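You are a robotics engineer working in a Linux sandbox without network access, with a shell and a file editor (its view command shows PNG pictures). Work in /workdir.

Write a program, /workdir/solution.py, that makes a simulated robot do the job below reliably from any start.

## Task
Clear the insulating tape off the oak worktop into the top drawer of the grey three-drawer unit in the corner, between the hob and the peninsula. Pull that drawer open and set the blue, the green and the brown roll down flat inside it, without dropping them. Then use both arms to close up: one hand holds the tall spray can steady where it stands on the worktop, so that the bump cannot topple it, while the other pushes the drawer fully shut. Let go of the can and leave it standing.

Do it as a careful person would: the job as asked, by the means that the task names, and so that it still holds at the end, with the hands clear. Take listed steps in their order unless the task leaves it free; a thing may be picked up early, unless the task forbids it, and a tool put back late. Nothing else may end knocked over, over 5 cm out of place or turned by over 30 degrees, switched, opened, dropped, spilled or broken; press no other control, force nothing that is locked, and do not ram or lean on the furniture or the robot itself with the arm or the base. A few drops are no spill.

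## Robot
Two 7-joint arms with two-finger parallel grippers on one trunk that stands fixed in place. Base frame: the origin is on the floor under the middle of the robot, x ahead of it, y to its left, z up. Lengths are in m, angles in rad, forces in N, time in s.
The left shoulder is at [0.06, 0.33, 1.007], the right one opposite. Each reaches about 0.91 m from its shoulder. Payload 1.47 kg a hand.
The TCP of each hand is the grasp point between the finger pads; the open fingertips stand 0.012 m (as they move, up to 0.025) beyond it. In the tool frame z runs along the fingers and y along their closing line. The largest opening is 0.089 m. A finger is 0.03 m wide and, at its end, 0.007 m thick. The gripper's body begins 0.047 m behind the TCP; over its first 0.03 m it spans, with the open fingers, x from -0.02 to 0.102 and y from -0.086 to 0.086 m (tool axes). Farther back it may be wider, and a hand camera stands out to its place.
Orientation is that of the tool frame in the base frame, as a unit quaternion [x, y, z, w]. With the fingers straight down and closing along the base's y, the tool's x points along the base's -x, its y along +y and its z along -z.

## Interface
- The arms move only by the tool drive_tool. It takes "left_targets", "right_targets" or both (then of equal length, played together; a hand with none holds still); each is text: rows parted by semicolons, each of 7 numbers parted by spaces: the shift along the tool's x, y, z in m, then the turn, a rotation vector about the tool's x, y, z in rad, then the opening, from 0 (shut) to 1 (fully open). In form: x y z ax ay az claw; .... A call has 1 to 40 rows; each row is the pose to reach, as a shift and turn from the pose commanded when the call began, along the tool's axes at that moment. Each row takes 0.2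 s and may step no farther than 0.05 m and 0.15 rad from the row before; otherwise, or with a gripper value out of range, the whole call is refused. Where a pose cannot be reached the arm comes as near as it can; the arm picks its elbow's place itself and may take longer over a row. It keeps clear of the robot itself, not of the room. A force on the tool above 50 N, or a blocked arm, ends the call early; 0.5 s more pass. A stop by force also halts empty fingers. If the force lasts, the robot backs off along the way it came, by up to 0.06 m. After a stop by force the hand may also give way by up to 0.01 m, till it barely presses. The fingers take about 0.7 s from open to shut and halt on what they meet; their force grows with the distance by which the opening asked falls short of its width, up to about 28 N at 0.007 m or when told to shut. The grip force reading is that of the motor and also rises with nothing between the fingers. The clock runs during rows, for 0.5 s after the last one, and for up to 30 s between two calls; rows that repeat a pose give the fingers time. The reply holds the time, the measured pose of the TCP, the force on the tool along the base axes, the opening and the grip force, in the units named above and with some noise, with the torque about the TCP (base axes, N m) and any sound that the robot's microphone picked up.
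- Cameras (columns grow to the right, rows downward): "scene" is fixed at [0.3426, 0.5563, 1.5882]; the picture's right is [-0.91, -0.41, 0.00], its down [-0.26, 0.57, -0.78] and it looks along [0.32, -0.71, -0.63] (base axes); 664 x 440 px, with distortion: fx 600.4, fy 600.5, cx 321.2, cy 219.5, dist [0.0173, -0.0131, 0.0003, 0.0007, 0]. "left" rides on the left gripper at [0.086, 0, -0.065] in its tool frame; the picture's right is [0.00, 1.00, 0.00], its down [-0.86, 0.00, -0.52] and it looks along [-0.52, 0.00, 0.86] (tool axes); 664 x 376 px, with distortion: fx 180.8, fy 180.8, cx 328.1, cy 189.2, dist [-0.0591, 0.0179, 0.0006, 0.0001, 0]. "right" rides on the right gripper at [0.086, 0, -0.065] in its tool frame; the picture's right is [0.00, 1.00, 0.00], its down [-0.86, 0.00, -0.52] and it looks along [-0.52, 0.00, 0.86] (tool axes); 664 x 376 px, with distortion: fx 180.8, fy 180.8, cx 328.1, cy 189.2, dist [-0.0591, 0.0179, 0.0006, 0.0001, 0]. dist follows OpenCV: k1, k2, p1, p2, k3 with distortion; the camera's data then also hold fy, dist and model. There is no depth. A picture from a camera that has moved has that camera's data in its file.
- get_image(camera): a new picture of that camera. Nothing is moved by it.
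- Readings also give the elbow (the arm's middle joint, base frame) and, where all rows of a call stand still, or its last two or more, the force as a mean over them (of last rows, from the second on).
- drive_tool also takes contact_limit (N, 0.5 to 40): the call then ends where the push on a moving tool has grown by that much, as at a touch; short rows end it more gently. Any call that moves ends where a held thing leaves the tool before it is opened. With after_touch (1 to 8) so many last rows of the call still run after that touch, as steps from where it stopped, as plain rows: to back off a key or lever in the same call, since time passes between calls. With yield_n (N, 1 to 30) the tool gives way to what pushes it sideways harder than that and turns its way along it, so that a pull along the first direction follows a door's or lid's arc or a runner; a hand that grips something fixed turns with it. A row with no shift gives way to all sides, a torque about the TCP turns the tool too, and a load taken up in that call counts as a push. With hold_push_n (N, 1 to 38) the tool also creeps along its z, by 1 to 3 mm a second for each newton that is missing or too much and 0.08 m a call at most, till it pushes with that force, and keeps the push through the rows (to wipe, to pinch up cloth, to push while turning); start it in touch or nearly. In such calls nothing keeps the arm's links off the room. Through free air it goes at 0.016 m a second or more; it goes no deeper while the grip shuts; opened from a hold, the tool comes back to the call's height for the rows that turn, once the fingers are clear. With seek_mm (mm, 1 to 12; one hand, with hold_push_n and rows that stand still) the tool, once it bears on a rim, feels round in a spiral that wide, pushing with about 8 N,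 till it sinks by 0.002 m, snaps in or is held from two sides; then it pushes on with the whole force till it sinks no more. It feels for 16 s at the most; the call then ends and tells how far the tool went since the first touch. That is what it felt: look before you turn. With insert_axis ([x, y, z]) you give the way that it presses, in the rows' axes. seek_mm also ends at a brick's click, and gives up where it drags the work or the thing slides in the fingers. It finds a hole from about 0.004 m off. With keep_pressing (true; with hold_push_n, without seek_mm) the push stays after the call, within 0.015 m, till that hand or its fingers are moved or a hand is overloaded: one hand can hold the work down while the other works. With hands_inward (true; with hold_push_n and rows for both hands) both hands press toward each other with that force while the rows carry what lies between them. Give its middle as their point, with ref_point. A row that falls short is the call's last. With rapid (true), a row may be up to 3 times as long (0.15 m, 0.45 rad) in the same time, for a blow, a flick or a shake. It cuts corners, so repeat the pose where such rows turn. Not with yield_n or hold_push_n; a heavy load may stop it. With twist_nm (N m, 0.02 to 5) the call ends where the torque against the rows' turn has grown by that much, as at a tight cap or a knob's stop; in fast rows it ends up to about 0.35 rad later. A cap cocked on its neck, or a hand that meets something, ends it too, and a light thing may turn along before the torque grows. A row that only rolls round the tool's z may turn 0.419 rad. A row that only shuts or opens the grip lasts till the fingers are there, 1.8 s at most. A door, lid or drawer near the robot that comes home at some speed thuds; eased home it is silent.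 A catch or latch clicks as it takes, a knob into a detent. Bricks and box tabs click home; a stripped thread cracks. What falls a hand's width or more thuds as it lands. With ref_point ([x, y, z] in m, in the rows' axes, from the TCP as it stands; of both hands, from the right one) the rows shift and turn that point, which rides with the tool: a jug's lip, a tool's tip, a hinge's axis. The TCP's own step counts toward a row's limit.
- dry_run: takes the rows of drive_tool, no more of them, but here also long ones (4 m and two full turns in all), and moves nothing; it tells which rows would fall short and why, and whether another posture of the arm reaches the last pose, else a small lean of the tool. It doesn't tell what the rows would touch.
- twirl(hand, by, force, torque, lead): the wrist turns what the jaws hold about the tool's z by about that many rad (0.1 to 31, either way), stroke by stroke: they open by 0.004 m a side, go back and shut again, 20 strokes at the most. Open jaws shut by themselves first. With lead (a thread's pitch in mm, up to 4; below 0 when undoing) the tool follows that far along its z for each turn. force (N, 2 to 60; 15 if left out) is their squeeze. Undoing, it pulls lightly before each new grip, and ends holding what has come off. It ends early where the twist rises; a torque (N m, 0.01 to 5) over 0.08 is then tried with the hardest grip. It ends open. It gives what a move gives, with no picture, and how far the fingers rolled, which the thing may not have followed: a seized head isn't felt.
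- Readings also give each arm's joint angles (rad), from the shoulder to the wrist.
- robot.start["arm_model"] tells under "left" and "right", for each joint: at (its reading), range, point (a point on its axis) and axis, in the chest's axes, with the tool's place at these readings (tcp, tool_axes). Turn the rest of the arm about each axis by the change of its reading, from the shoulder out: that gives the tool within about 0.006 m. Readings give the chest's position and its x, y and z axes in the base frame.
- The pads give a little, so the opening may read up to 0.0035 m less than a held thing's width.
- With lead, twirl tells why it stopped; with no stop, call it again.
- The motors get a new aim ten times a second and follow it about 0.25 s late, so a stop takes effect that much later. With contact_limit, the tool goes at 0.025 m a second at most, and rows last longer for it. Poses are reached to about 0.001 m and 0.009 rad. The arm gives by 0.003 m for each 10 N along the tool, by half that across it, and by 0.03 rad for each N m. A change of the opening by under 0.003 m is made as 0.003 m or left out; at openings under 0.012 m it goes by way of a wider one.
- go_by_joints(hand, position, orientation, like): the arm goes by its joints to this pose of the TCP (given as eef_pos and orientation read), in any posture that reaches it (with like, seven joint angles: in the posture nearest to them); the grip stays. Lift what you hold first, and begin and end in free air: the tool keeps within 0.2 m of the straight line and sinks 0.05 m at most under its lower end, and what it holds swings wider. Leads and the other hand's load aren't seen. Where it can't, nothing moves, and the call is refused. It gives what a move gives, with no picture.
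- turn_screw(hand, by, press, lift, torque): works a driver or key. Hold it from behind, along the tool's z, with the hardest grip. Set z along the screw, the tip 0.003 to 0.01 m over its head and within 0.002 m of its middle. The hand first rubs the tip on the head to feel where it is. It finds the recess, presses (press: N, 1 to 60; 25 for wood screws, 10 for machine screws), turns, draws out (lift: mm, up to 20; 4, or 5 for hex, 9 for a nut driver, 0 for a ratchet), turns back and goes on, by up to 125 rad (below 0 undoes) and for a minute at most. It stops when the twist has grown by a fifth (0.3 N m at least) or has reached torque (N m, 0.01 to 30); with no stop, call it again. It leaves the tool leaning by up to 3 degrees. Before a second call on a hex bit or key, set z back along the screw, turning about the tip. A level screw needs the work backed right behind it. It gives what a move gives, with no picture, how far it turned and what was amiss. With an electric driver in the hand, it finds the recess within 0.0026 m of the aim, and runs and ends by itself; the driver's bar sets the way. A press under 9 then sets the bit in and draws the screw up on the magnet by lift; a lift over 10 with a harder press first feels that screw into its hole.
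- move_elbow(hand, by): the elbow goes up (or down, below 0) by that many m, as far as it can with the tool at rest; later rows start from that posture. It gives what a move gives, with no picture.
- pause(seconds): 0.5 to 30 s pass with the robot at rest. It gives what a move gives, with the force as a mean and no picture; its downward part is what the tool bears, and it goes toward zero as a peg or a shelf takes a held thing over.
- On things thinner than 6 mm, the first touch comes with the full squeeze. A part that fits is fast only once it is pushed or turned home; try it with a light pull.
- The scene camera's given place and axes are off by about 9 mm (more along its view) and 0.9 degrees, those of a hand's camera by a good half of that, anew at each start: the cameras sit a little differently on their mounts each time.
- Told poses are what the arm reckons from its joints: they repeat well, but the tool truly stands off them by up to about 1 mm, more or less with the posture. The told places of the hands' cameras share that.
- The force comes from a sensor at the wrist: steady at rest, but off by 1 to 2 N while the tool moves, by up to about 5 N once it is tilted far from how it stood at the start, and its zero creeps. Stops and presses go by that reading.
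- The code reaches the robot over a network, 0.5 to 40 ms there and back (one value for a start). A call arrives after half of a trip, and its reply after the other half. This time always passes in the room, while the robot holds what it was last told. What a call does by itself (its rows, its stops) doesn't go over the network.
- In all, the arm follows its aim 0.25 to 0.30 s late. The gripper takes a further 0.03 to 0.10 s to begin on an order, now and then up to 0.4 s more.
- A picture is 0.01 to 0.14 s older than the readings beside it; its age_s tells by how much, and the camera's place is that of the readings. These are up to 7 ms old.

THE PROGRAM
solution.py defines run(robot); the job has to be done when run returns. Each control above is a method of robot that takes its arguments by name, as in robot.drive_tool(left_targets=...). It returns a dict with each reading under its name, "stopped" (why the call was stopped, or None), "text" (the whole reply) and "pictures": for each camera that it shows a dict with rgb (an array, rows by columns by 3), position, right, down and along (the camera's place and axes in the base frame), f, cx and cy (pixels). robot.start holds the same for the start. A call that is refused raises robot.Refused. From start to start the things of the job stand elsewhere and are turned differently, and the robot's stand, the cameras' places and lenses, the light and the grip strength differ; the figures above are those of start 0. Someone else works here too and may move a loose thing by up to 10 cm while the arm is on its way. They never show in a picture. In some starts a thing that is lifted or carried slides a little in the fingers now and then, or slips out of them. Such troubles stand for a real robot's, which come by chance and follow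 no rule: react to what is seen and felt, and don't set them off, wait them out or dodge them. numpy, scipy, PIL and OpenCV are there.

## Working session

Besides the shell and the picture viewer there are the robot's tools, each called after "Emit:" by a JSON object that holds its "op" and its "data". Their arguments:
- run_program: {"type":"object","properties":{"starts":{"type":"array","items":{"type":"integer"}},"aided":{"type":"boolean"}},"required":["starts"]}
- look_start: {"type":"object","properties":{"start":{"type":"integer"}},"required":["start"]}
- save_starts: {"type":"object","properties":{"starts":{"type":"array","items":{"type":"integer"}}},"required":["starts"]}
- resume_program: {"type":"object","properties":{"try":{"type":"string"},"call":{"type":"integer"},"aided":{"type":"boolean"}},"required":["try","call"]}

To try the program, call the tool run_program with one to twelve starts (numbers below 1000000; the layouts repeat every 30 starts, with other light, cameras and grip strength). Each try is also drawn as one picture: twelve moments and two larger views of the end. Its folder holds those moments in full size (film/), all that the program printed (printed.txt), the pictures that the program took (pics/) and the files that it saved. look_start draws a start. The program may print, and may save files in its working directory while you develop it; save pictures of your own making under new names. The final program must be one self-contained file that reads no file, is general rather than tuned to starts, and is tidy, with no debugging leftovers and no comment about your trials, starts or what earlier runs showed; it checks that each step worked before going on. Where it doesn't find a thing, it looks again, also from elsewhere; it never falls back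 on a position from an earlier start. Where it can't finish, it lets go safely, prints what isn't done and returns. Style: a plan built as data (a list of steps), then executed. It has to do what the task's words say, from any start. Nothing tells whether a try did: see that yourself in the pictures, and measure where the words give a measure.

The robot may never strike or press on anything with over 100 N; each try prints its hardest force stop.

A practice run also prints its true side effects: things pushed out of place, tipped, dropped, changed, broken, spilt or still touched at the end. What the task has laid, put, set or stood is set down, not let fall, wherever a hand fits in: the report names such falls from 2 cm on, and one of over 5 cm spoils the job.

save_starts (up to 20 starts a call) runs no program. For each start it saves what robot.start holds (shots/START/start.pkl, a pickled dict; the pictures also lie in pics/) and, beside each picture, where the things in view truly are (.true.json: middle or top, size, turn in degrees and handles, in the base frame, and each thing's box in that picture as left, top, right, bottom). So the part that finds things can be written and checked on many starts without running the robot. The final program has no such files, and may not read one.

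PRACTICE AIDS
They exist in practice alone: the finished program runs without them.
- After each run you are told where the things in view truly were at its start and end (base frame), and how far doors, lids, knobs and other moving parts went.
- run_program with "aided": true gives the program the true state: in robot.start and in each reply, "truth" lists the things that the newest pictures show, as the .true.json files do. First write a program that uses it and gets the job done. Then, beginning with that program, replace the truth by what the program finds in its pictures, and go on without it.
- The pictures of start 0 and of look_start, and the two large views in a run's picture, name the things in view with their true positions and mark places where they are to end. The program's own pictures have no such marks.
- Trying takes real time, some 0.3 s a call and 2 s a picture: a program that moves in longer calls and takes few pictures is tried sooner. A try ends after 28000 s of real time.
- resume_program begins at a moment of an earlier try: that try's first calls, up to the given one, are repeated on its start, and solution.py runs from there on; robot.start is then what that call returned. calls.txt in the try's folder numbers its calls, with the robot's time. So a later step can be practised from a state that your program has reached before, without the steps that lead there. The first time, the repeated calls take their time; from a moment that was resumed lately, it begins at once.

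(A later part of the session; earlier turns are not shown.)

View /workdir/v/verify_030_0.png

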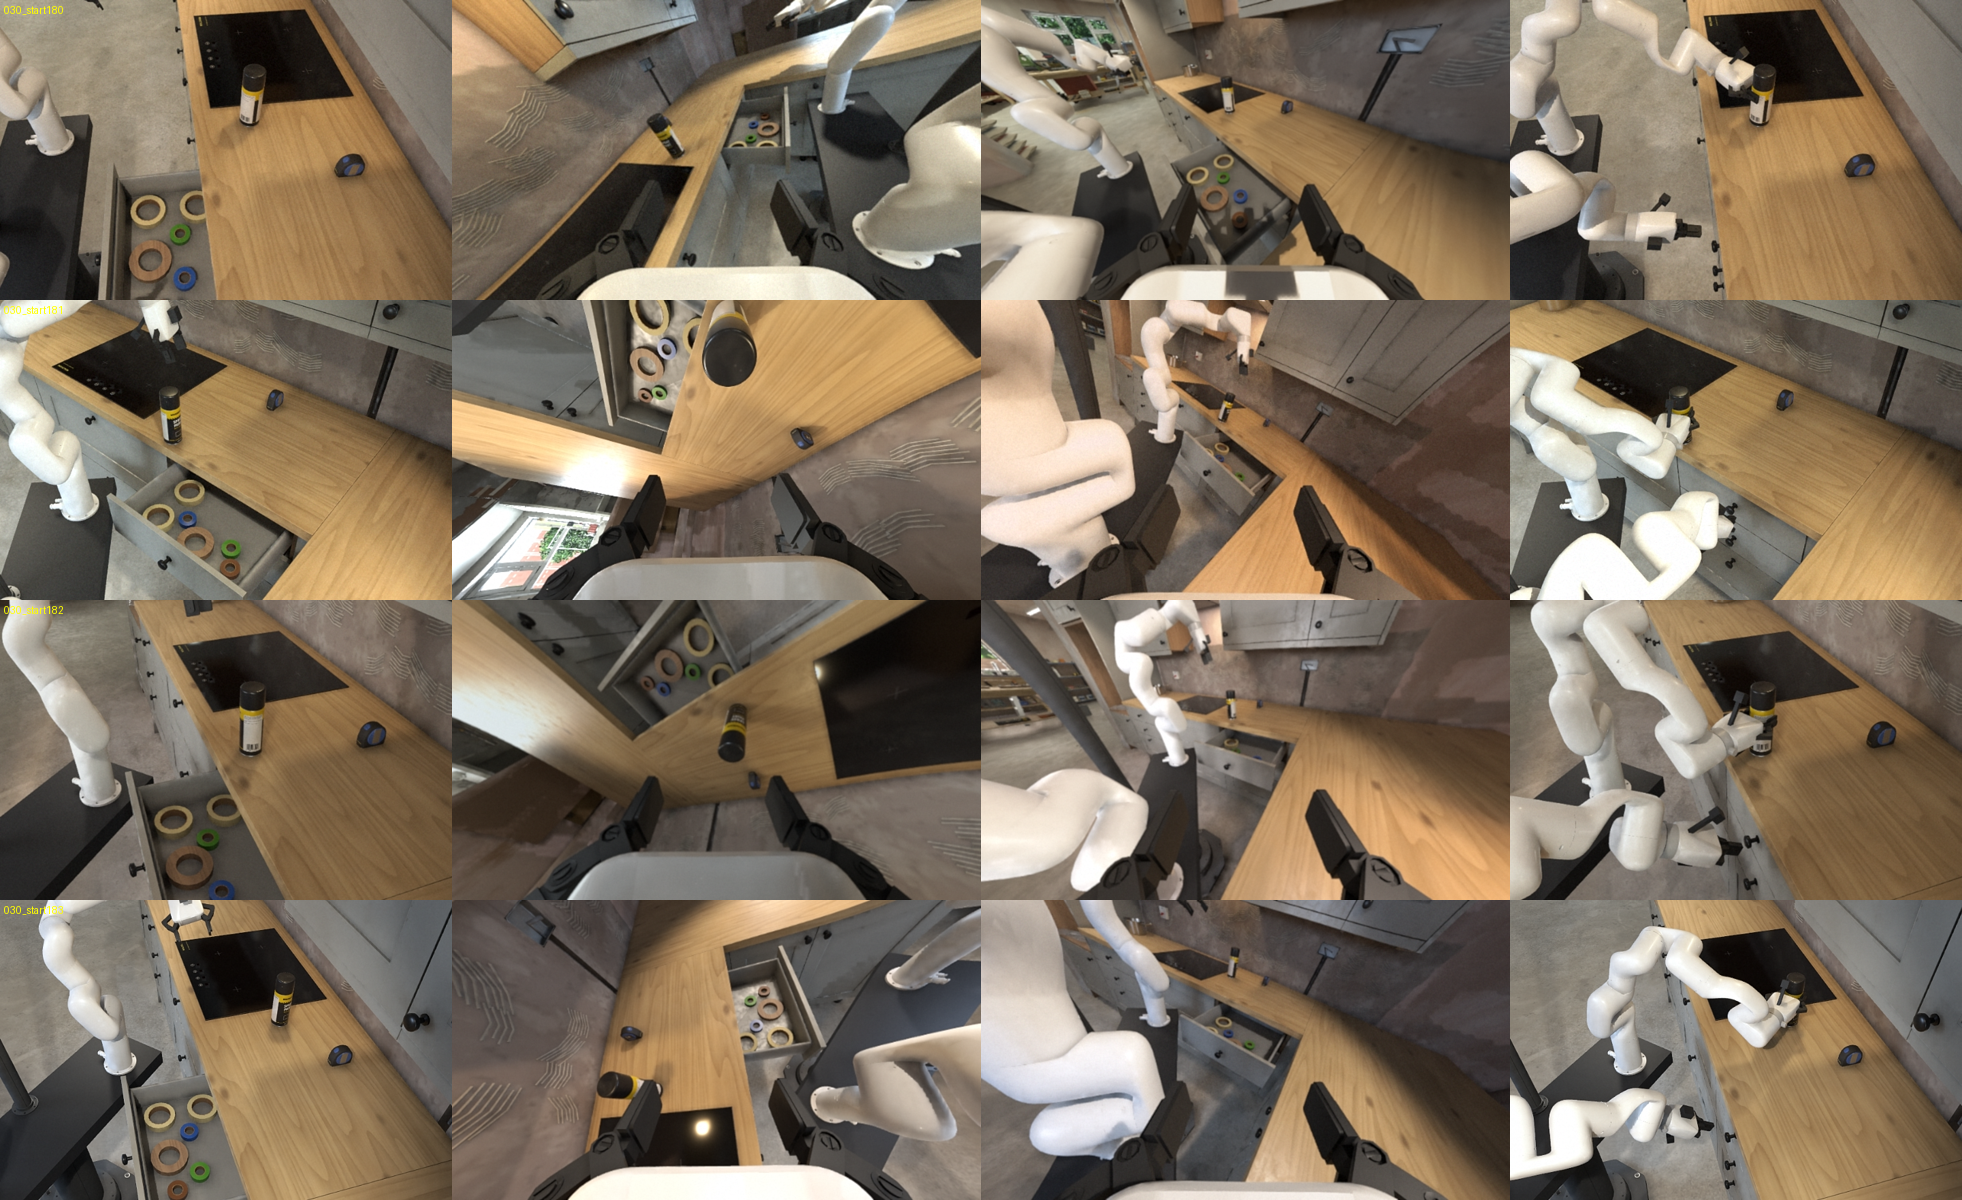

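View /workdir/v/verify_030_1.png

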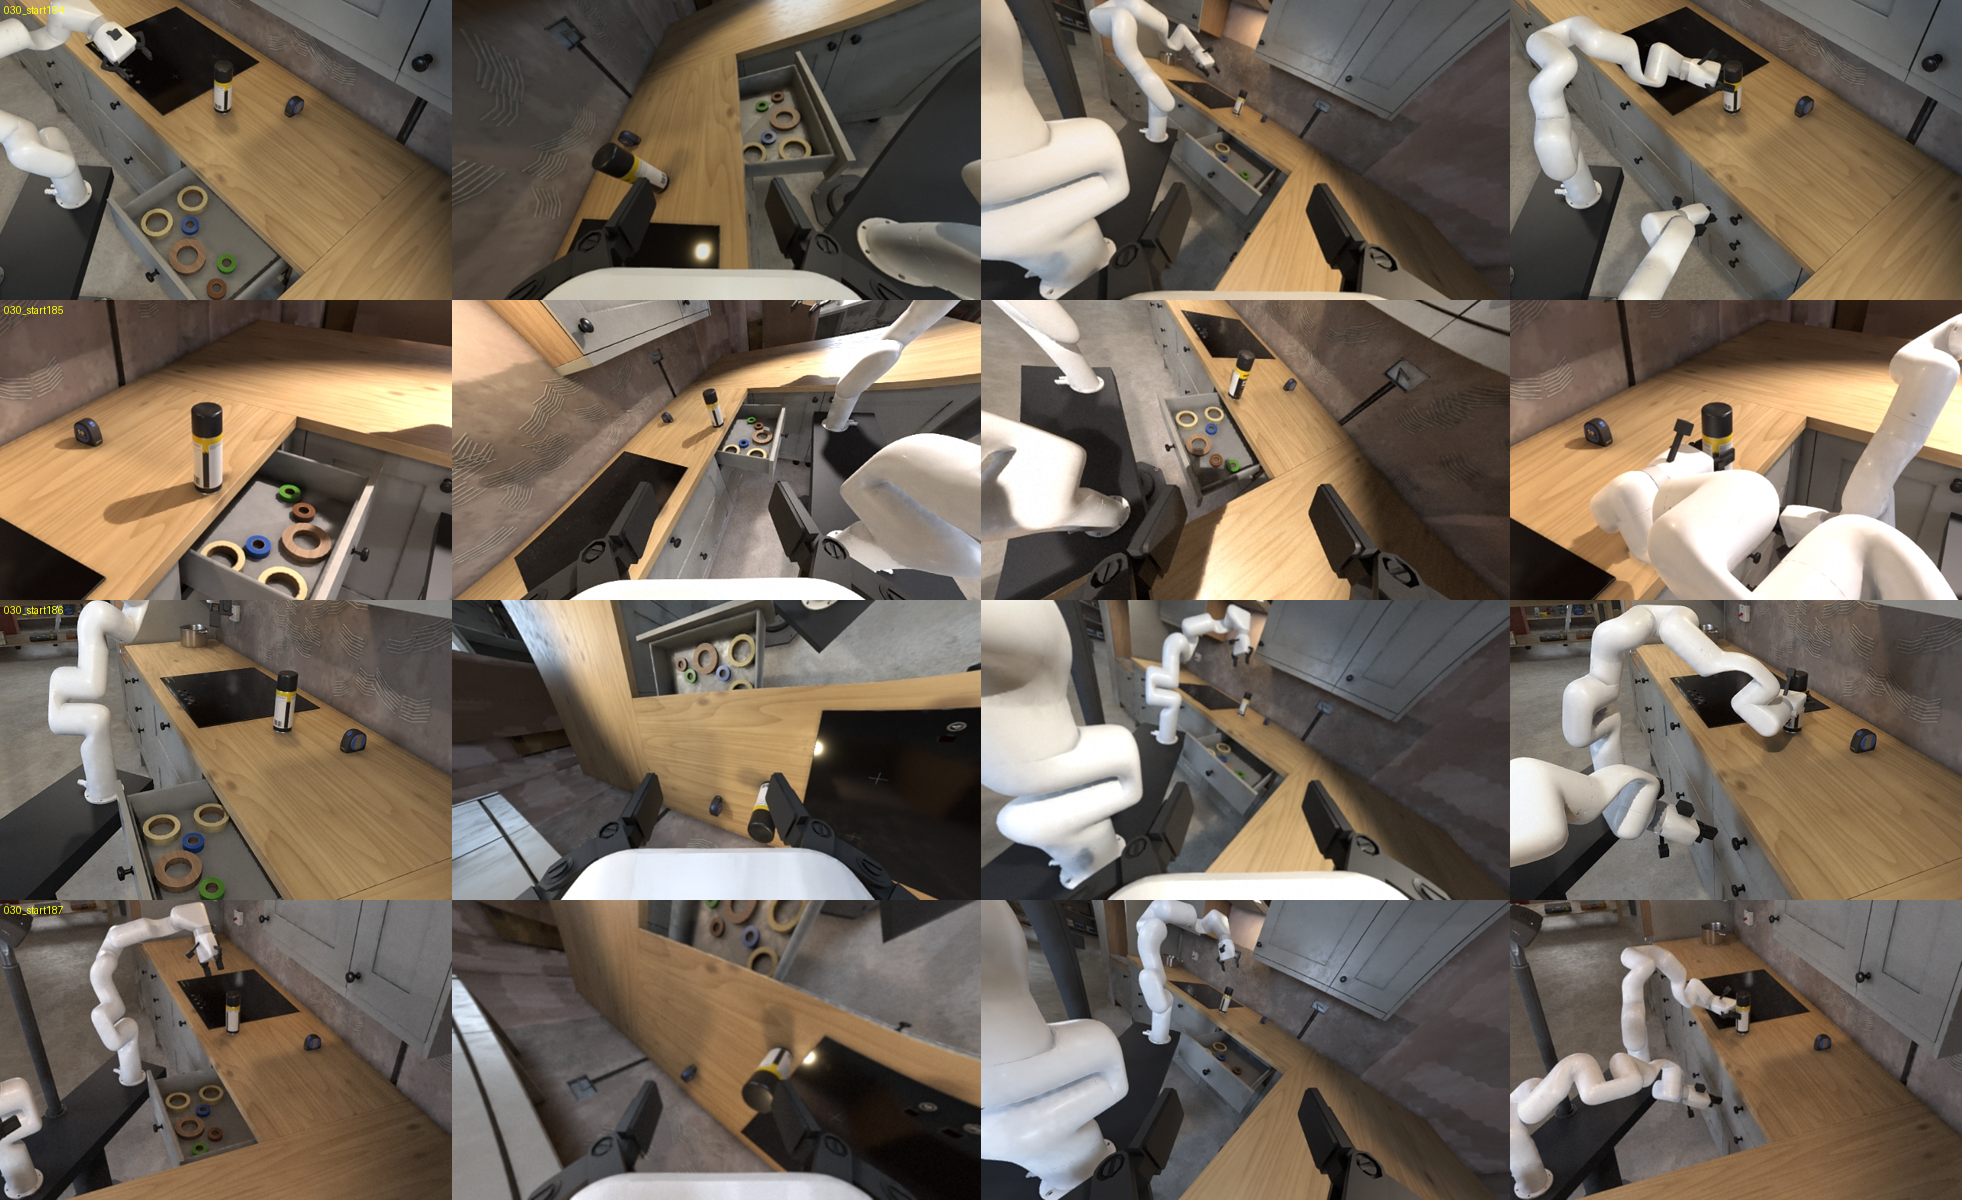

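View /workdir/v/verify_030_2.png

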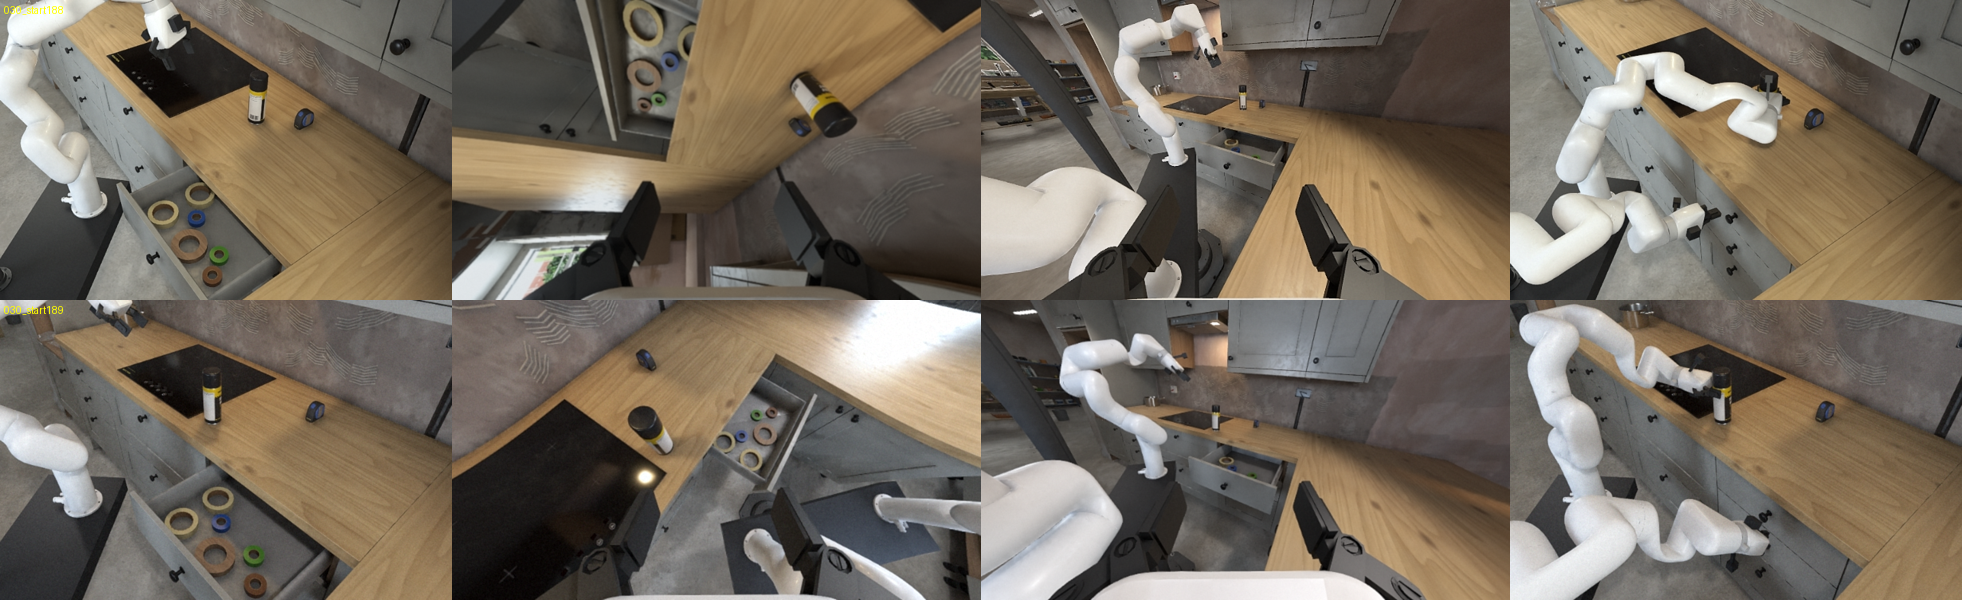

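View /workdir/v/verify_031_0.png

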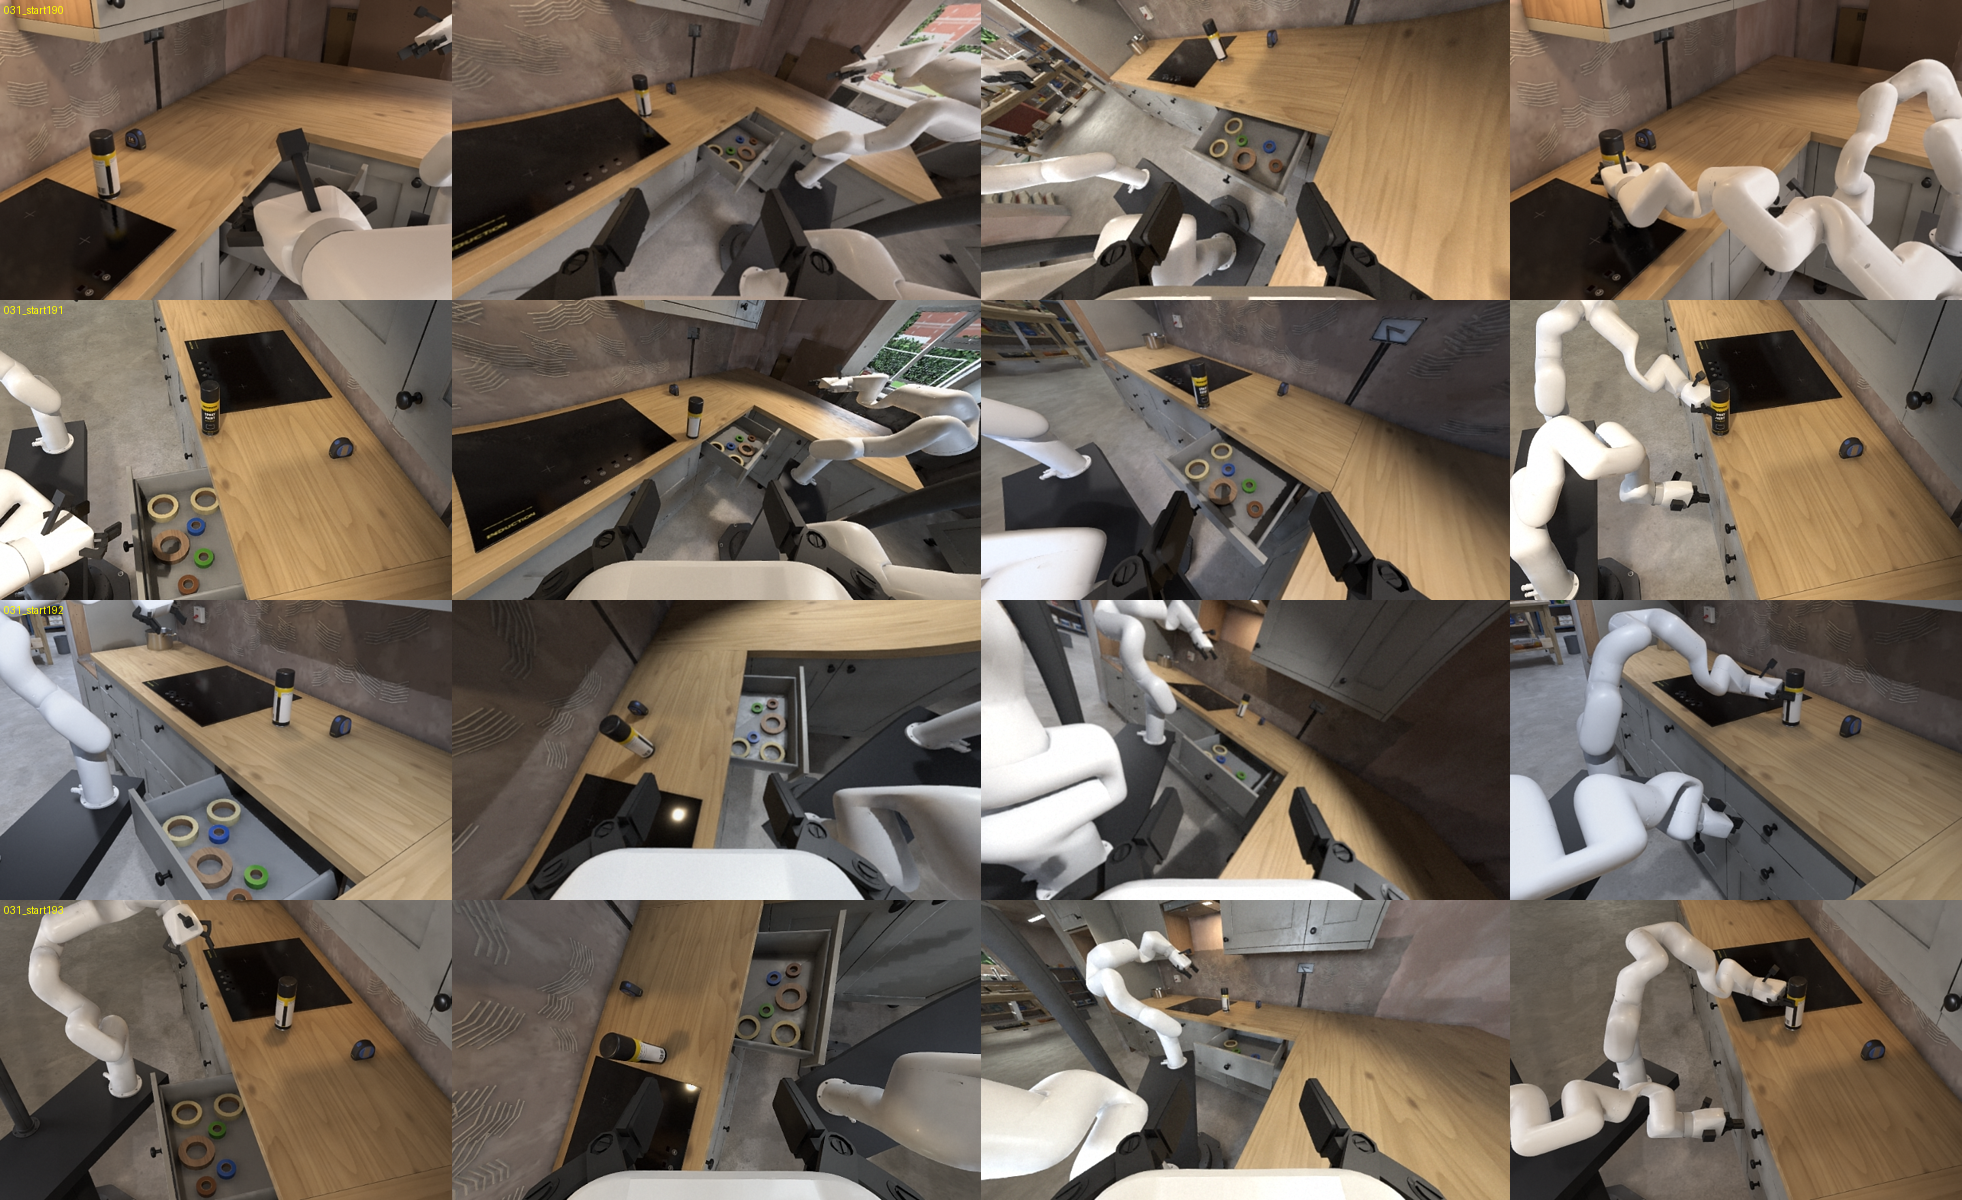

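View /workdir/v/verify_031_1.png

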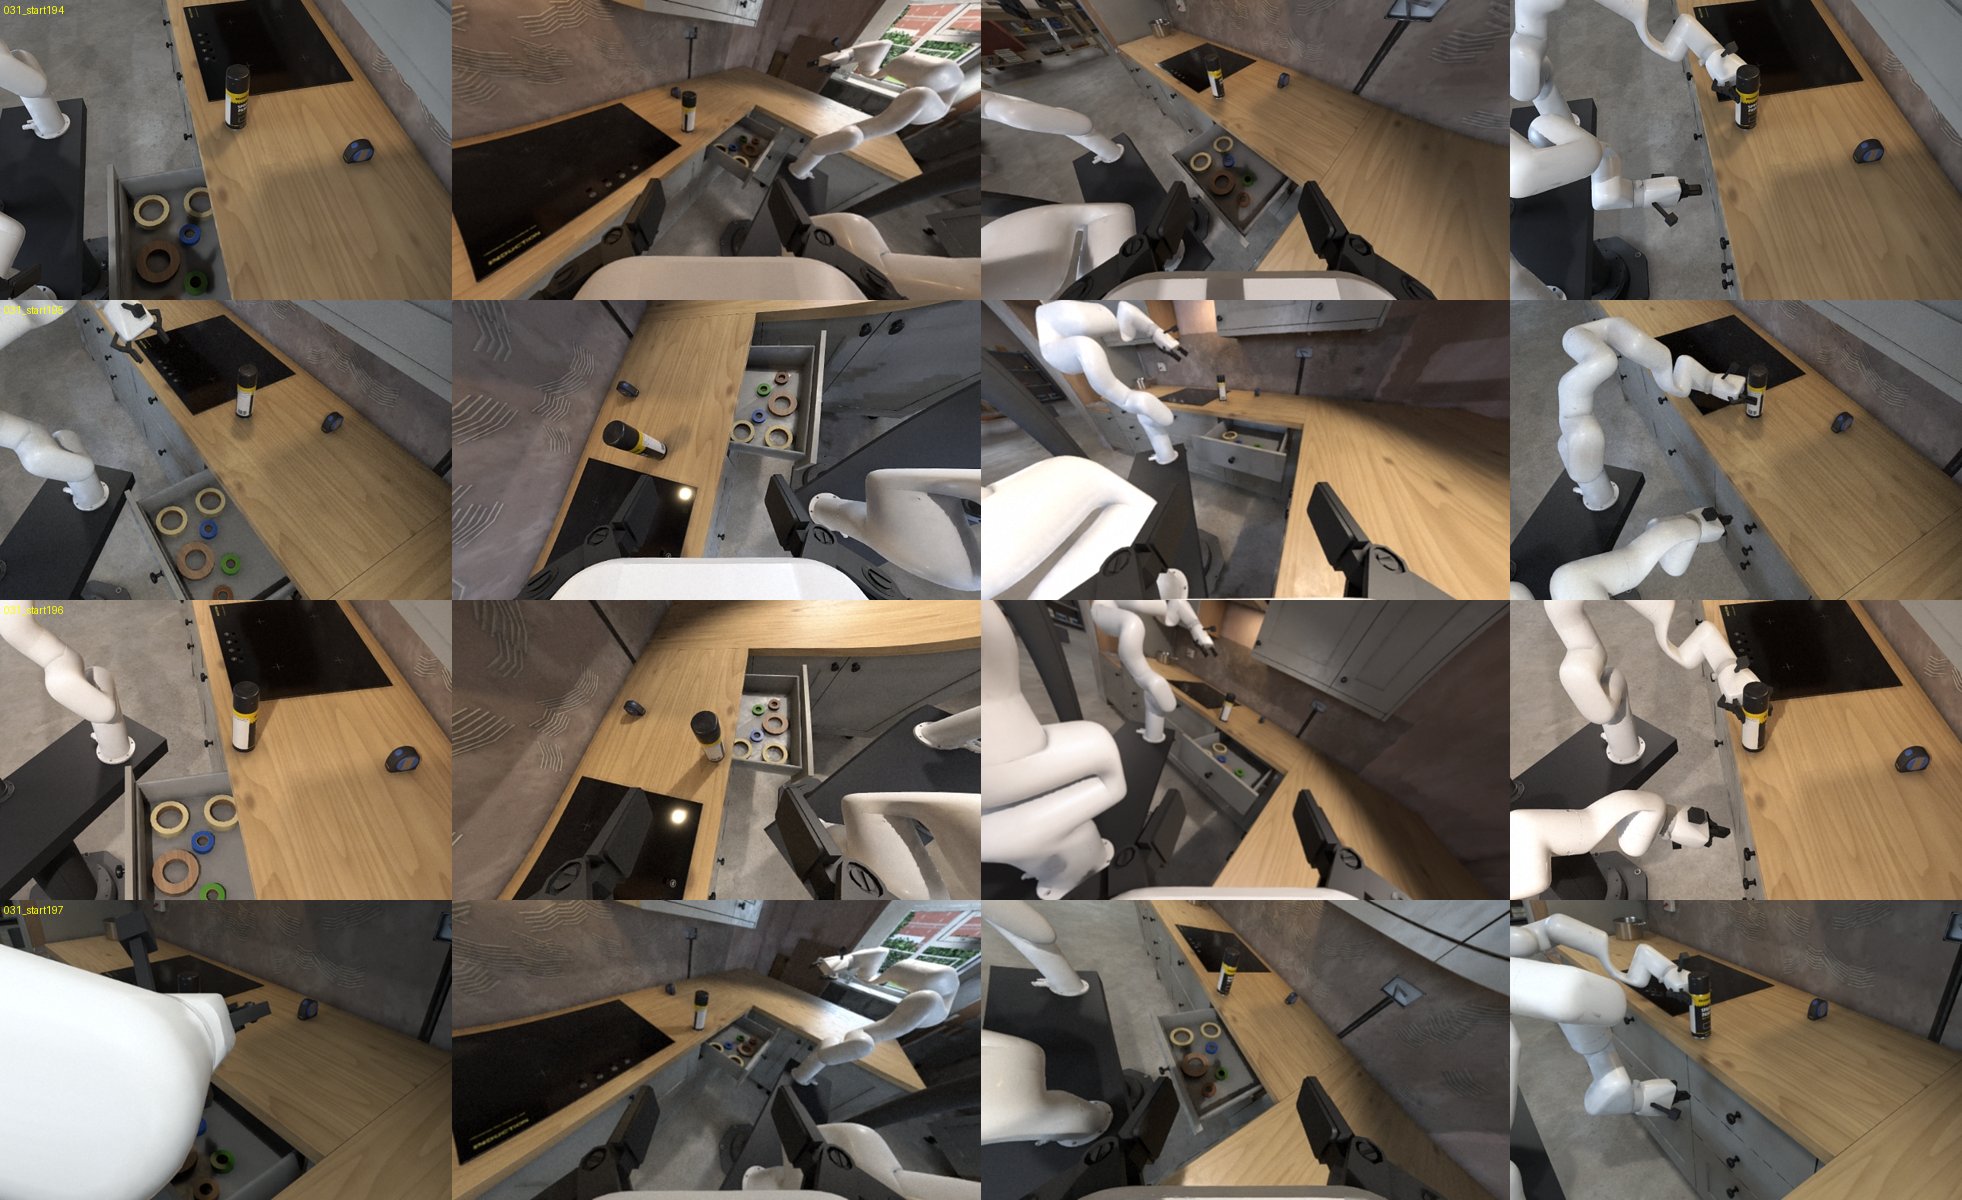

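View /workdir/v/verify_031_2.png

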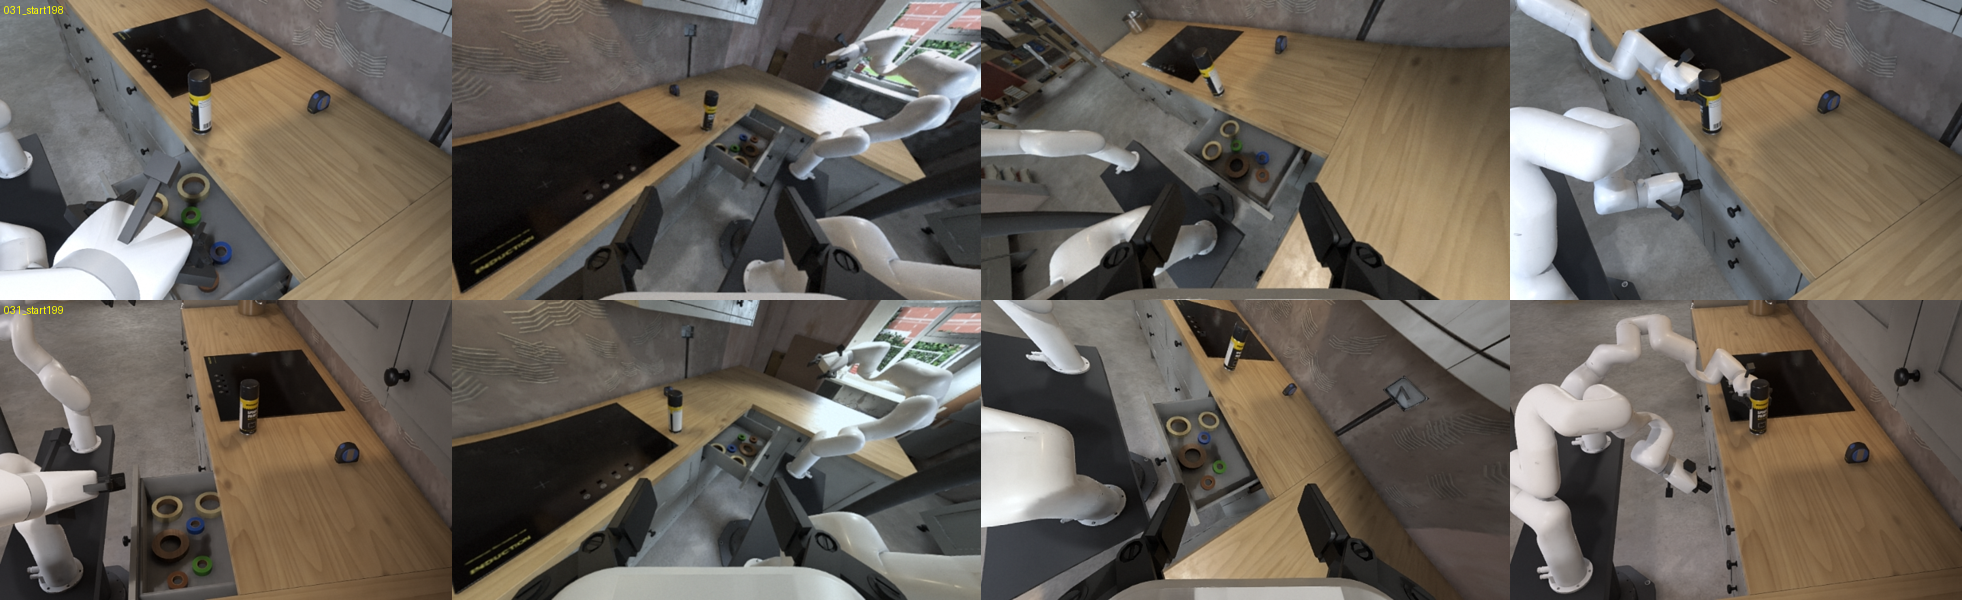

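Emit:
{"op": "run_program", "data": {"starts": [200,201,202,203,204,205,206,207,208,209]}}

```text
start 200: the program ran to its end; ended at 268 s after 200 calls; force stops 0; side effects: none; picture: runs/032_start200/film.png
truly, at the start (base frame, m): upper corner drawer middle [0.811, -0.16, 0.756], slid to 0.0 (shut 0.0, open 0.42); blue insulating tape middle [0.848, 0.058, 0.919], turned 50.0 degrees; green insulating tape middle [0.831, -0.098, 0.919], turned 5.0 degrees; brown insulating tape middle [0.837, -0.214, 0.919], turned 71.0 degrees; spray can middle [0.656, 0.228, 0.999], turned -98.0 degrees; lid middle [0.656, 0.228, 1.083], turned -98.0 degrees
truly, at the end (base frame, m): upper corner drawer middle [0.811, -0.16, 0.756], slid to -0.0 (shut 0.0, open 0.42); spray can middle [0.656, 0.228, 0.999], turned -98.0 degrees; lid middle [0.656, 0.228, 1.083], turned -98.0 degrees
truly, parts that move: upper corner drawer slides from 0 (shut) to 420 (open) mm: 0 at the start, 0 to 294 on the way, -0 at the end; hob zone four key slides from 0 (shut) to 2 (open) mm: -0 at the start, -0 to -0 on the way, -0 at the end; hob zone three key slides from 0 (shut) to 2 (open) mm: -0 at the start, -0 to -0 on the way, -0 at the end; medium corner drawer slides from 0 (shut) to 420 (open) mm: 0 at the start, 0 to 0 on the way, 0 at the end; narrow peninsula cupboard door turns from 0 (shut) to 88 (open) degrees: 0 at the start, 0 to 0 on the way, 0 at the end; hob zone two key slides from 0 (shut) to 2 (open) mm: -0 at the start, -0 to -0 on the way, -0 at the end; hob zone one key slides from 0 (shut) to 2 (open) mm: -0 at the start, -0 to -0 on the way, -0 at the end
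Done.

start 201: the program ran to its end; ended at 256 s after 194 calls; force stops 0; side effects: none; picture: runs/032_start201/film.png
truly, at the start (base frame, m): upper corner drawer middle [0.761, -0.26, 0.756], slid to 0.0 (shut 0.0, open 0.42); blue insulating tape middle [0.813, -0.045, 0.919], turned 85.0 degrees; green insulating tape middle [0.784, -0.143, 0.919], turned 163.0 degrees; brown insulating tape middle [0.809, -0.328, 0.919], turned -178.0 degrees; spray can middle [0.779, 0.102, 0.999], turned -169.0 degrees; lid middle [0.779, 0.102, 1.083], turned -169.0 degrees
truly, at the end (base frame, m): upper corner drawer middle [0.761, -0.26, 0.756], slid to 0.0 (shut 0.0, open 0.42); spray can middle [0.779, 0.102, 0.999], turned -170.0 degrees
truly, parts that move: upper corner drawer slides from 0 (shut) to 420 (open) mm: 0 at the start, 0 to 293.8 on the way, 0 at the end; medium corner drawer slides from 0 (shut) to 420 (open) mm: 0 at the start, 0 to 0 on the way, 0 at the end; narrow peninsula cupboard door turns from 0 (shut) to 88 (open) degrees: 0 at the start, 0 to 0 on the way, 0 at the end; hob zone four key slides from 0 (shut) to 2 (open) mm: -0 at the start, -0 to -0 on the way, -0 at the end; hob zone three key slides from 0 (shut) to 2 (open) mm: -0 at the start, -0 to -0 on the way, -0 at the end; hob zone two key slides from 0 (shut) to 2 (open) mm: -0 at the start, -0 to -0 on the way, -0 at the end; hob zone one key slides from 0 (shut) to 2 (open) mm: -0 at the start, -0 to -0 on the way, -0 at the end
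Done.

start 202: the program ran to its end; ended at 327 s after 228 calls; force stops 0; side effects: none; picture: runs/032_start202/film.png
truly, at the start (base frame, m): upper corner drawer middle [0.812, -0.21, 0.756], slid to 0.0 (shut 0.0, open 0.42); blue insulating tape middle [0.868, -0.027, 0.919], turned 110.0 degrees; green insulating tape middle [0.85, -0.117, 0.92], turned 180.0 degrees; brown insulating tape middle [0.858, -0.229, 0.919], turned -114.0 degrees; spray can middle [0.645, -0.101, 0.999], turned -141.0 degrees; lid middle [0.645, -0.101, 1.083], turned -141.0 degrees
truly, at the end (base frame, m): upper corner drawer middle [0.812, -0.21, 0.756], slid to 0.0 (shut 0.0, open 0.42); spray can middle [0.644, -0.101, 0.999], turned -142.0 degrees
truly, parts that move: upper corner drawer slides from 0 (shut) to 420 (open) mm: 0 at the start, 0 to 294 on the way, 0 at the end; hob zone four key slides from 0 (shut) to 2 (open) mm: -0 at the start, -0 to -0 on the way, -0 at the end; hob zone three key slides from 0 (shut) to 2 (open) mm: -0 at the start, -0 to -0 on the way, -0 at the end; medium corner drawer slides from 0 (shut) to 420 (open) mm: 0 at the start, 0 to 0 on the way, 0 at the end; hob zone two key slides from 0 (shut) to 2 (open) mm: -0 at the start, -0 to -0 on the way, -0 at the end; hob zone one key slides from 0 (shut) to 2 (open) mm: -0 at the start, -0 to -0 on the way, -0 at the end; narrow peninsula cupboard door turns from 0 (shut) to 88 (open) degrees: 0 at the start, 0 to 0 on the way, 0 at the end
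Done.

start 203: the program ran to its end; ended at 267 s after 202 calls; force stops 0; side effects: none; picture: runs/032_start203/film.png
truly, at the start (base frame, m): upper corner drawer middle [0.761, -0.16, 0.756], slid to 0.0 (shut 0.0, open 0.42); blue insulating tape middle [0.8, 0.037, 0.919], turned 180.0 degrees; green insulating tape middle [0.783, -0.054, 0.919], turned 44.0 degrees; brown insulating tape middle [0.775, -0.208, 0.919], turned -88.0 degrees; spray can middle [0.787, 0.138, 0.999], turned -128.0 degrees; lid middle [0.787, 0.138, 1.083], turned -128.0 degrees
truly, at the end (base frame, m): upper corner drawer middle [0.761, -0.16, 0.756], slid to 0.0 (shut 0.0, open 0.42); spray can middle [0.786, 0.138, 0.999], turned -128.0 degrees; hob zone four key middle [0.65, 0.475, 0.915], slid to -0.0 (shut 0.0, open 0.002); hob zone three key middle [0.65, 0.525, 0.915], slid to -0.0 (shut 0.0, open 0.002); hob zone two key middle [0.65, 0.575, 0.915], slid to -0.0 (shut 0.0, open 0.002)
truly, parts that move: upper corner drawer slides from 0 (shut) to 420 (open) mm: 0 at the start, 0 to 294.1 on the way, 0 at the end; hob zone four key slides from 0 (shut) to 2 (open) mm: -0 at the start, -0 to -0 on the way, -0 at the end; medium corner drawer slides from 0 (shut) to 420 (open) mm: 0 at the start, 0 to 0 on the way, 0 at the end; narrow peninsula cupboard door turns from 0 (shut) to 88 (open) degrees: 0 at the start, 0 to 0 on the way, 0 at the end; hob zone three key slides from 0 (shut) to 2 (open) mm: -0 at the start, -0 to -0 on the way, -0 at the end; hob zone two key slides from 0 (shut) to 2 (open) mm: -0 at the start, -0 to -0 on the way, -0 at the end
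Done.

start 204: the program ran to its end; ended at 271 s after 196 calls; force stops 0; side effects: none; picture: runs/032_start204/film.png
truly, at the start (base frame, m): upper corner drawer middle [0.793, 0.425, 0.756], slid to 0.0 (shut 0.0, open 0.42); blue insulating tape middle [0.663, 0.593, 0.919], turned -135.0 degrees; green insulating tape middle [0.734, 0.547, 0.919], turned 50.0 degrees; brown insulating tape middle [0.858, 0.423, 0.919], turned -92.0 degrees; spray can middle [0.542, 0.682, 0.999], turned 155.0 degrees; lid middle [0.542, 0.682, 1.083], turned 155.0 degrees
truly, at the end (base frame, m): upper corner drawer middle [0.793, 0.425, 0.756], slid to 0.0 (shut 0.0, open 0.42); spray can middle [0.541, 0.681, 0.999], turned 155.0 degrees; lid middle [0.541, 0.681, 1.083], turned 155.0 degrees; hob zone four key middle [0.265, 0.795, 0.915], slid to -0.0 (shut 0.0, open 0.002)
truly, parts that move: upper corner drawer slides from 0 (shut) to 420 (open) mm: 0 at the start, 0 to 298.9 on the way, 0 at the end; hob zone four key slides from 0 (shut) to 2 (open) mm: -0 at the start, -0 to -0 on the way, -0 at the end; medium corner drawer slides from 0 (shut) to 420 (open) mm: 0 at the start, 0 to 0 on the way, 0 at the end; narrow peninsula cupboard door turns from 0 (shut) to 88 (open) degrees: 0 at the start, 0 to 0 on the way, 0 at the end; hob zone three key slides from 0 (shut) to 2 (open) mm: -0 at the start, -0 to -0 on the way, -0 at the end; hob zone two key slides from 0 (shut) to 2 (open) mm: -0 at the start, -0 to -0 on the way, -0 at the end; hob zone one key slides from 0 (shut) to 2 (open) mm: -0 at the start, -0 to -0 on the way, -0 at the end
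Done.

start 205: the program ran to its end; ended at 275 s after 206 calls; force stops 0; side effects: none; picture: runs/032_start205/film.png
truly, at the start (base frame, m): upper corner drawer middle [0.761, -0.26, 0.756], slid to 0.0 (shut 0.0, open 0.42); blue insulating tape middle [0.82, -0.058, 0.919], turned 106.0 degrees; green insulating tape middle [0.801, -0.157, 0.919], turned -70.0 degrees; brown insulating tape middle [0.817, -0.316, 0.919], turned -33.0 degrees; spray can middle [0.69, 0.108, 0.999], turned 33.0 degrees; lid middle [0.69, 0.108, 1.083], turned 33.0 degrees
truly, at the end (base frame, m): upper corner drawer middle [0.761, -0.26, 0.756], slid to 0.0 (shut 0.0, open 0.42); spray can middle [0.69, 0.108, 0.999], turned 32.0 degrees
truly, parts that move: upper corner drawer slides from 0 (shut) to 420 (open) mm: 0 at the start, 0 to 295.1 on the way, 0 at the end; hob zone four key slides from 0 (shut) to 2 (open) mm: -0 at the start, -0 to -0 on the way, -0 at the end; medium corner drawer slides from 0 (shut) to 420 (open) mm: 0 at the start, 0 to 0 on the way, 0 at the end; narrow peninsula cupboard door turns from 0 (shut) to 88 (open) degrees: 0 at the start, 0 to 0 on the way, 0 at the end; hob zone three key slides from 0 (shut) to 2 (open) mm: -0 at the start, -0 to -0 on the way, -0 at the end; hob zone two key slides from 0 (shut) to 2 (open) mm: -0 at the start, -0 to -0 on the way, -0 at the end; hob zone one key slides from 0 (shut) to 2 (open) mm: -0 at the start, -0 to -0 on the way, -0 at the end
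Done.

start 206: the program ran to its end; ended at 284 s after 203 calls; force stops 0; side effects: none; picture: runs/032_start206/film.png
truly, at the start (base frame, m): upper corner drawer middle [0.762, -0.26, 0.756], slid to 0.0 (shut 0.0, open 0.42); blue insulating tape middle [0.783, -0.041, 0.919], turned -118.0 degrees; green insulating tape middle [0.803, -0.142, 0.919], turned -104.0 degrees; brown insulating tape middle [0.788, -0.283, 0.919], turned -46.0 degrees; spray can middle [0.586, -0.076, 0.999], turned -99.0 degrees; lid middle [0.586, -0.076, 1.083], turned -99.0 degrees
truly, at the end (base frame, m): upper corner drawer middle [0.762, -0.26, 0.756], slid to 0.0 (shut 0.0, open 0.42); spray can middle [0.586, -0.076, 0.999], turned -99.0 degrees
truly, parts that move: upper corner drawer slides from 0 (shut) to 420 (open) mm: 0 at the start, 0 to 294.2 on the way, 0 at the end; hob zone four key slides from 0 (shut) to 2 (open) mm: -0 at the start, -0 to -0 on the way, -0 at the end; hob zone three key slides from 0 (shut) to 2 (open) mm: -0 at the start, -0 to -0 on the way, -0 at the end; medium corner drawer slides from 0 (shut) to 420 (open) mm: 0 at the start, 0 to 0 on the way, 0 at the end; narrow peninsula cupboard door turns from 0 (shut) to 88 (open) degrees: 0 at the start, 0 to 0 on the way, 0 at the end; hob zone two key slides from 0 (shut) to 2 (open) mm: -0 at the start, -0 to -0 on the way, -0 at the end; hob zone one key slides from 0 (shut) to 2 (open) mm: -0 at the start, -0 to -0 on the way, -0 at the end
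Done.

start 207: the program ran to its end; ended at 258 s after 191 calls; force stops 0; side effects: none; picture: runs/032_start207/film.png
truly, at the start (base frame, m): upper corner drawer middle [0.811, -0.21, 0.756], slid to 0.0 (shut 0.0, open 0.42); blue insulating tape middle [0.837, 0.0, 0.919], turned 180.0 degrees; green insulating tape middle [0.845, -0.11, 0.919], turned -46.0 degrees; brown insulating tape middle [0.84, -0.231, 0.919], turned -51.0 degrees; spray can middle [0.765, 0.16, 0.999], turned -114.0 degrees; lid middle [0.765, 0.16, 1.083], turned -114.0 degrees
truly, at the end (base frame, m): upper corner drawer middle [0.811, -0.21, 0.756], slid to 0.0 (shut 0.0, open 0.42); spray can middle [0.765, 0.16, 0.999], turned -114.0 degrees
truly, parts that move: upper corner drawer slides from 0 (shut) to 420 (open) mm: 0 at the start, 0 to 293.5 on the way, 0 at the end; medium corner drawer slides from 0 (shut) to 420 (open) mm: 0 at the start, 0 to 0 on the way, 0 at the end; hob zone four key slides from 0 (shut) to 2 (open) mm: -0 at the start, -0 to -0 on the way, -0 at the end; narrow peninsula cupboard door turns from 0 (shut) to 88 (open) degrees: 0 at the start, 0 to 0 on the way, 0 at the end; hob zone three key slides from 0 (shut) to 2 (open) mm: -0 at the start, -0 to -0 on the way, -0 at the end; hob zone two key slides from 0 (shut) to 2 (open) mm: -0 at the start, -0 to -0 on the way, -0 at the end; hob zone one key slides from 0 (shut) to 2 (open) mm: -0 at the start, -0 to -0 on the way, -0 at the end
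Done.

start 208: the program ran to its end; ended at 281 s after 216 calls; force stops 0; side effects: none; picture: runs/032_start208/film.png
truly, at the start (base frame, m): upper corner drawer middle [0.761, -0.16, 0.756], slid to 0.0 (shut 0.0, open 0.42); blue insulating tape middle [0.78, 0.05, 0.919], turned 110.0 degrees; green insulating tape middle [0.8, -0.099, 0.92], turned 180.0 degrees; brown insulating tape middle [0.778, -0.203, 0.919], turned -109.0 degrees; spray can middle [0.887, 0.212, 0.999], turned -46.0 degrees
truly, at the end (base frame, m): upper corner drawer middle [0.761, -0.16, 0.756], slid to 0.0 (shut 0.0, open 0.42); spray can middle [0.887, 0.212, 0.999], turned -46.0 degrees
truly, parts that move: upper corner drawer slides from 0 (shut) to 420 (open) mm: 0 at the start, 0 to 294.4 on the way, 0 at the end; medium corner drawer slides from 0 (shut) to 420 (open) mm: 0 at the start, 0 to 0 on the way, 0 at the end; narrow peninsula cupboard door turns from 0 (shut) to 88 (open) degrees: 0 at the start, 0 to 0 on the way, 0 at the end; hob zone four key slides from 0 (shut) to 2 (open) mm: -0 at the start, -0 to -0 on the way, -0 at the end; hob zone three key slides from 0 (shut) to 2 (open) mm: -0 at the start, -0 to -0 on the way, -0 at the end; hob zone two key slides from 0 (shut) to 2 (open) mm: -0 at the start, -0 to -0 on the way, -0 at the end; hob zone one key slides from 0 (shut) to 2 (open) mm: -0 at the start, -0 to -0 on the way, -0 at the end
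Done.

start 209: the program ran to its end; ended at 289 s after 198 calls; force stops 0; side effects: none; picture: runs/032_start209/film.png
truly, at the start (base frame, m): upper corner drawer middle [0.722, 0.425, 0.756], slid to 0.0 (shut 0.0, open 0.42); blue insulating tape middle [0.598, 0.605, 0.919], turned -23.0 degrees; green insulating tape middle [0.674, 0.538, 0.919], turned 56.0 degrees; brown insulating tape middle [0.769, 0.401, 0.919], turned -135.0 degrees; spray can middle [0.564, 0.723, 0.999], turned -85.0 degrees; lid middle [0.564, 0.723, 1.083], turned -85.0 degrees
truly, at the end (base frame, m): upper corner drawer middle [0.722, 0.425, 0.756], slid to 0.0 (shut 0.0, open 0.42); spray can middle [0.566, 0.723, 0.999], turned -86.0 degrees; lid middle [0.566, 0.723, 1.083], turned -86.0 degrees; hob zone four key middle [0.194, 0.796, 0.915], slid to -0.0 (shut 0.0, open 0.002)
truly, parts that move: upper corner drawer slides from 0 (shut) to 420 (open) mm: 0 at the start, 0 to 298.3 on the way, 0 at the end; hob zone four key slides from 0 (shut) to 2 (open) mm: -0 at the start, -0 to -0 on the way, -0 at the end; hob zone three key slides from 0 (shut) to 2 (open) mm: -0 at the start, -0 to -0 on the way, -0 at the end; medium corner drawer slides from 0 (shut) to 420 (open) mm: 0 at the start, 0 to 0 on the way, 0 at the end; narrow peninsula cupboard door turns from 0 (shut) to 88 (open) degrees: 0 at the start, 0 to 0 on the way, 0 at the end
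Done.
```

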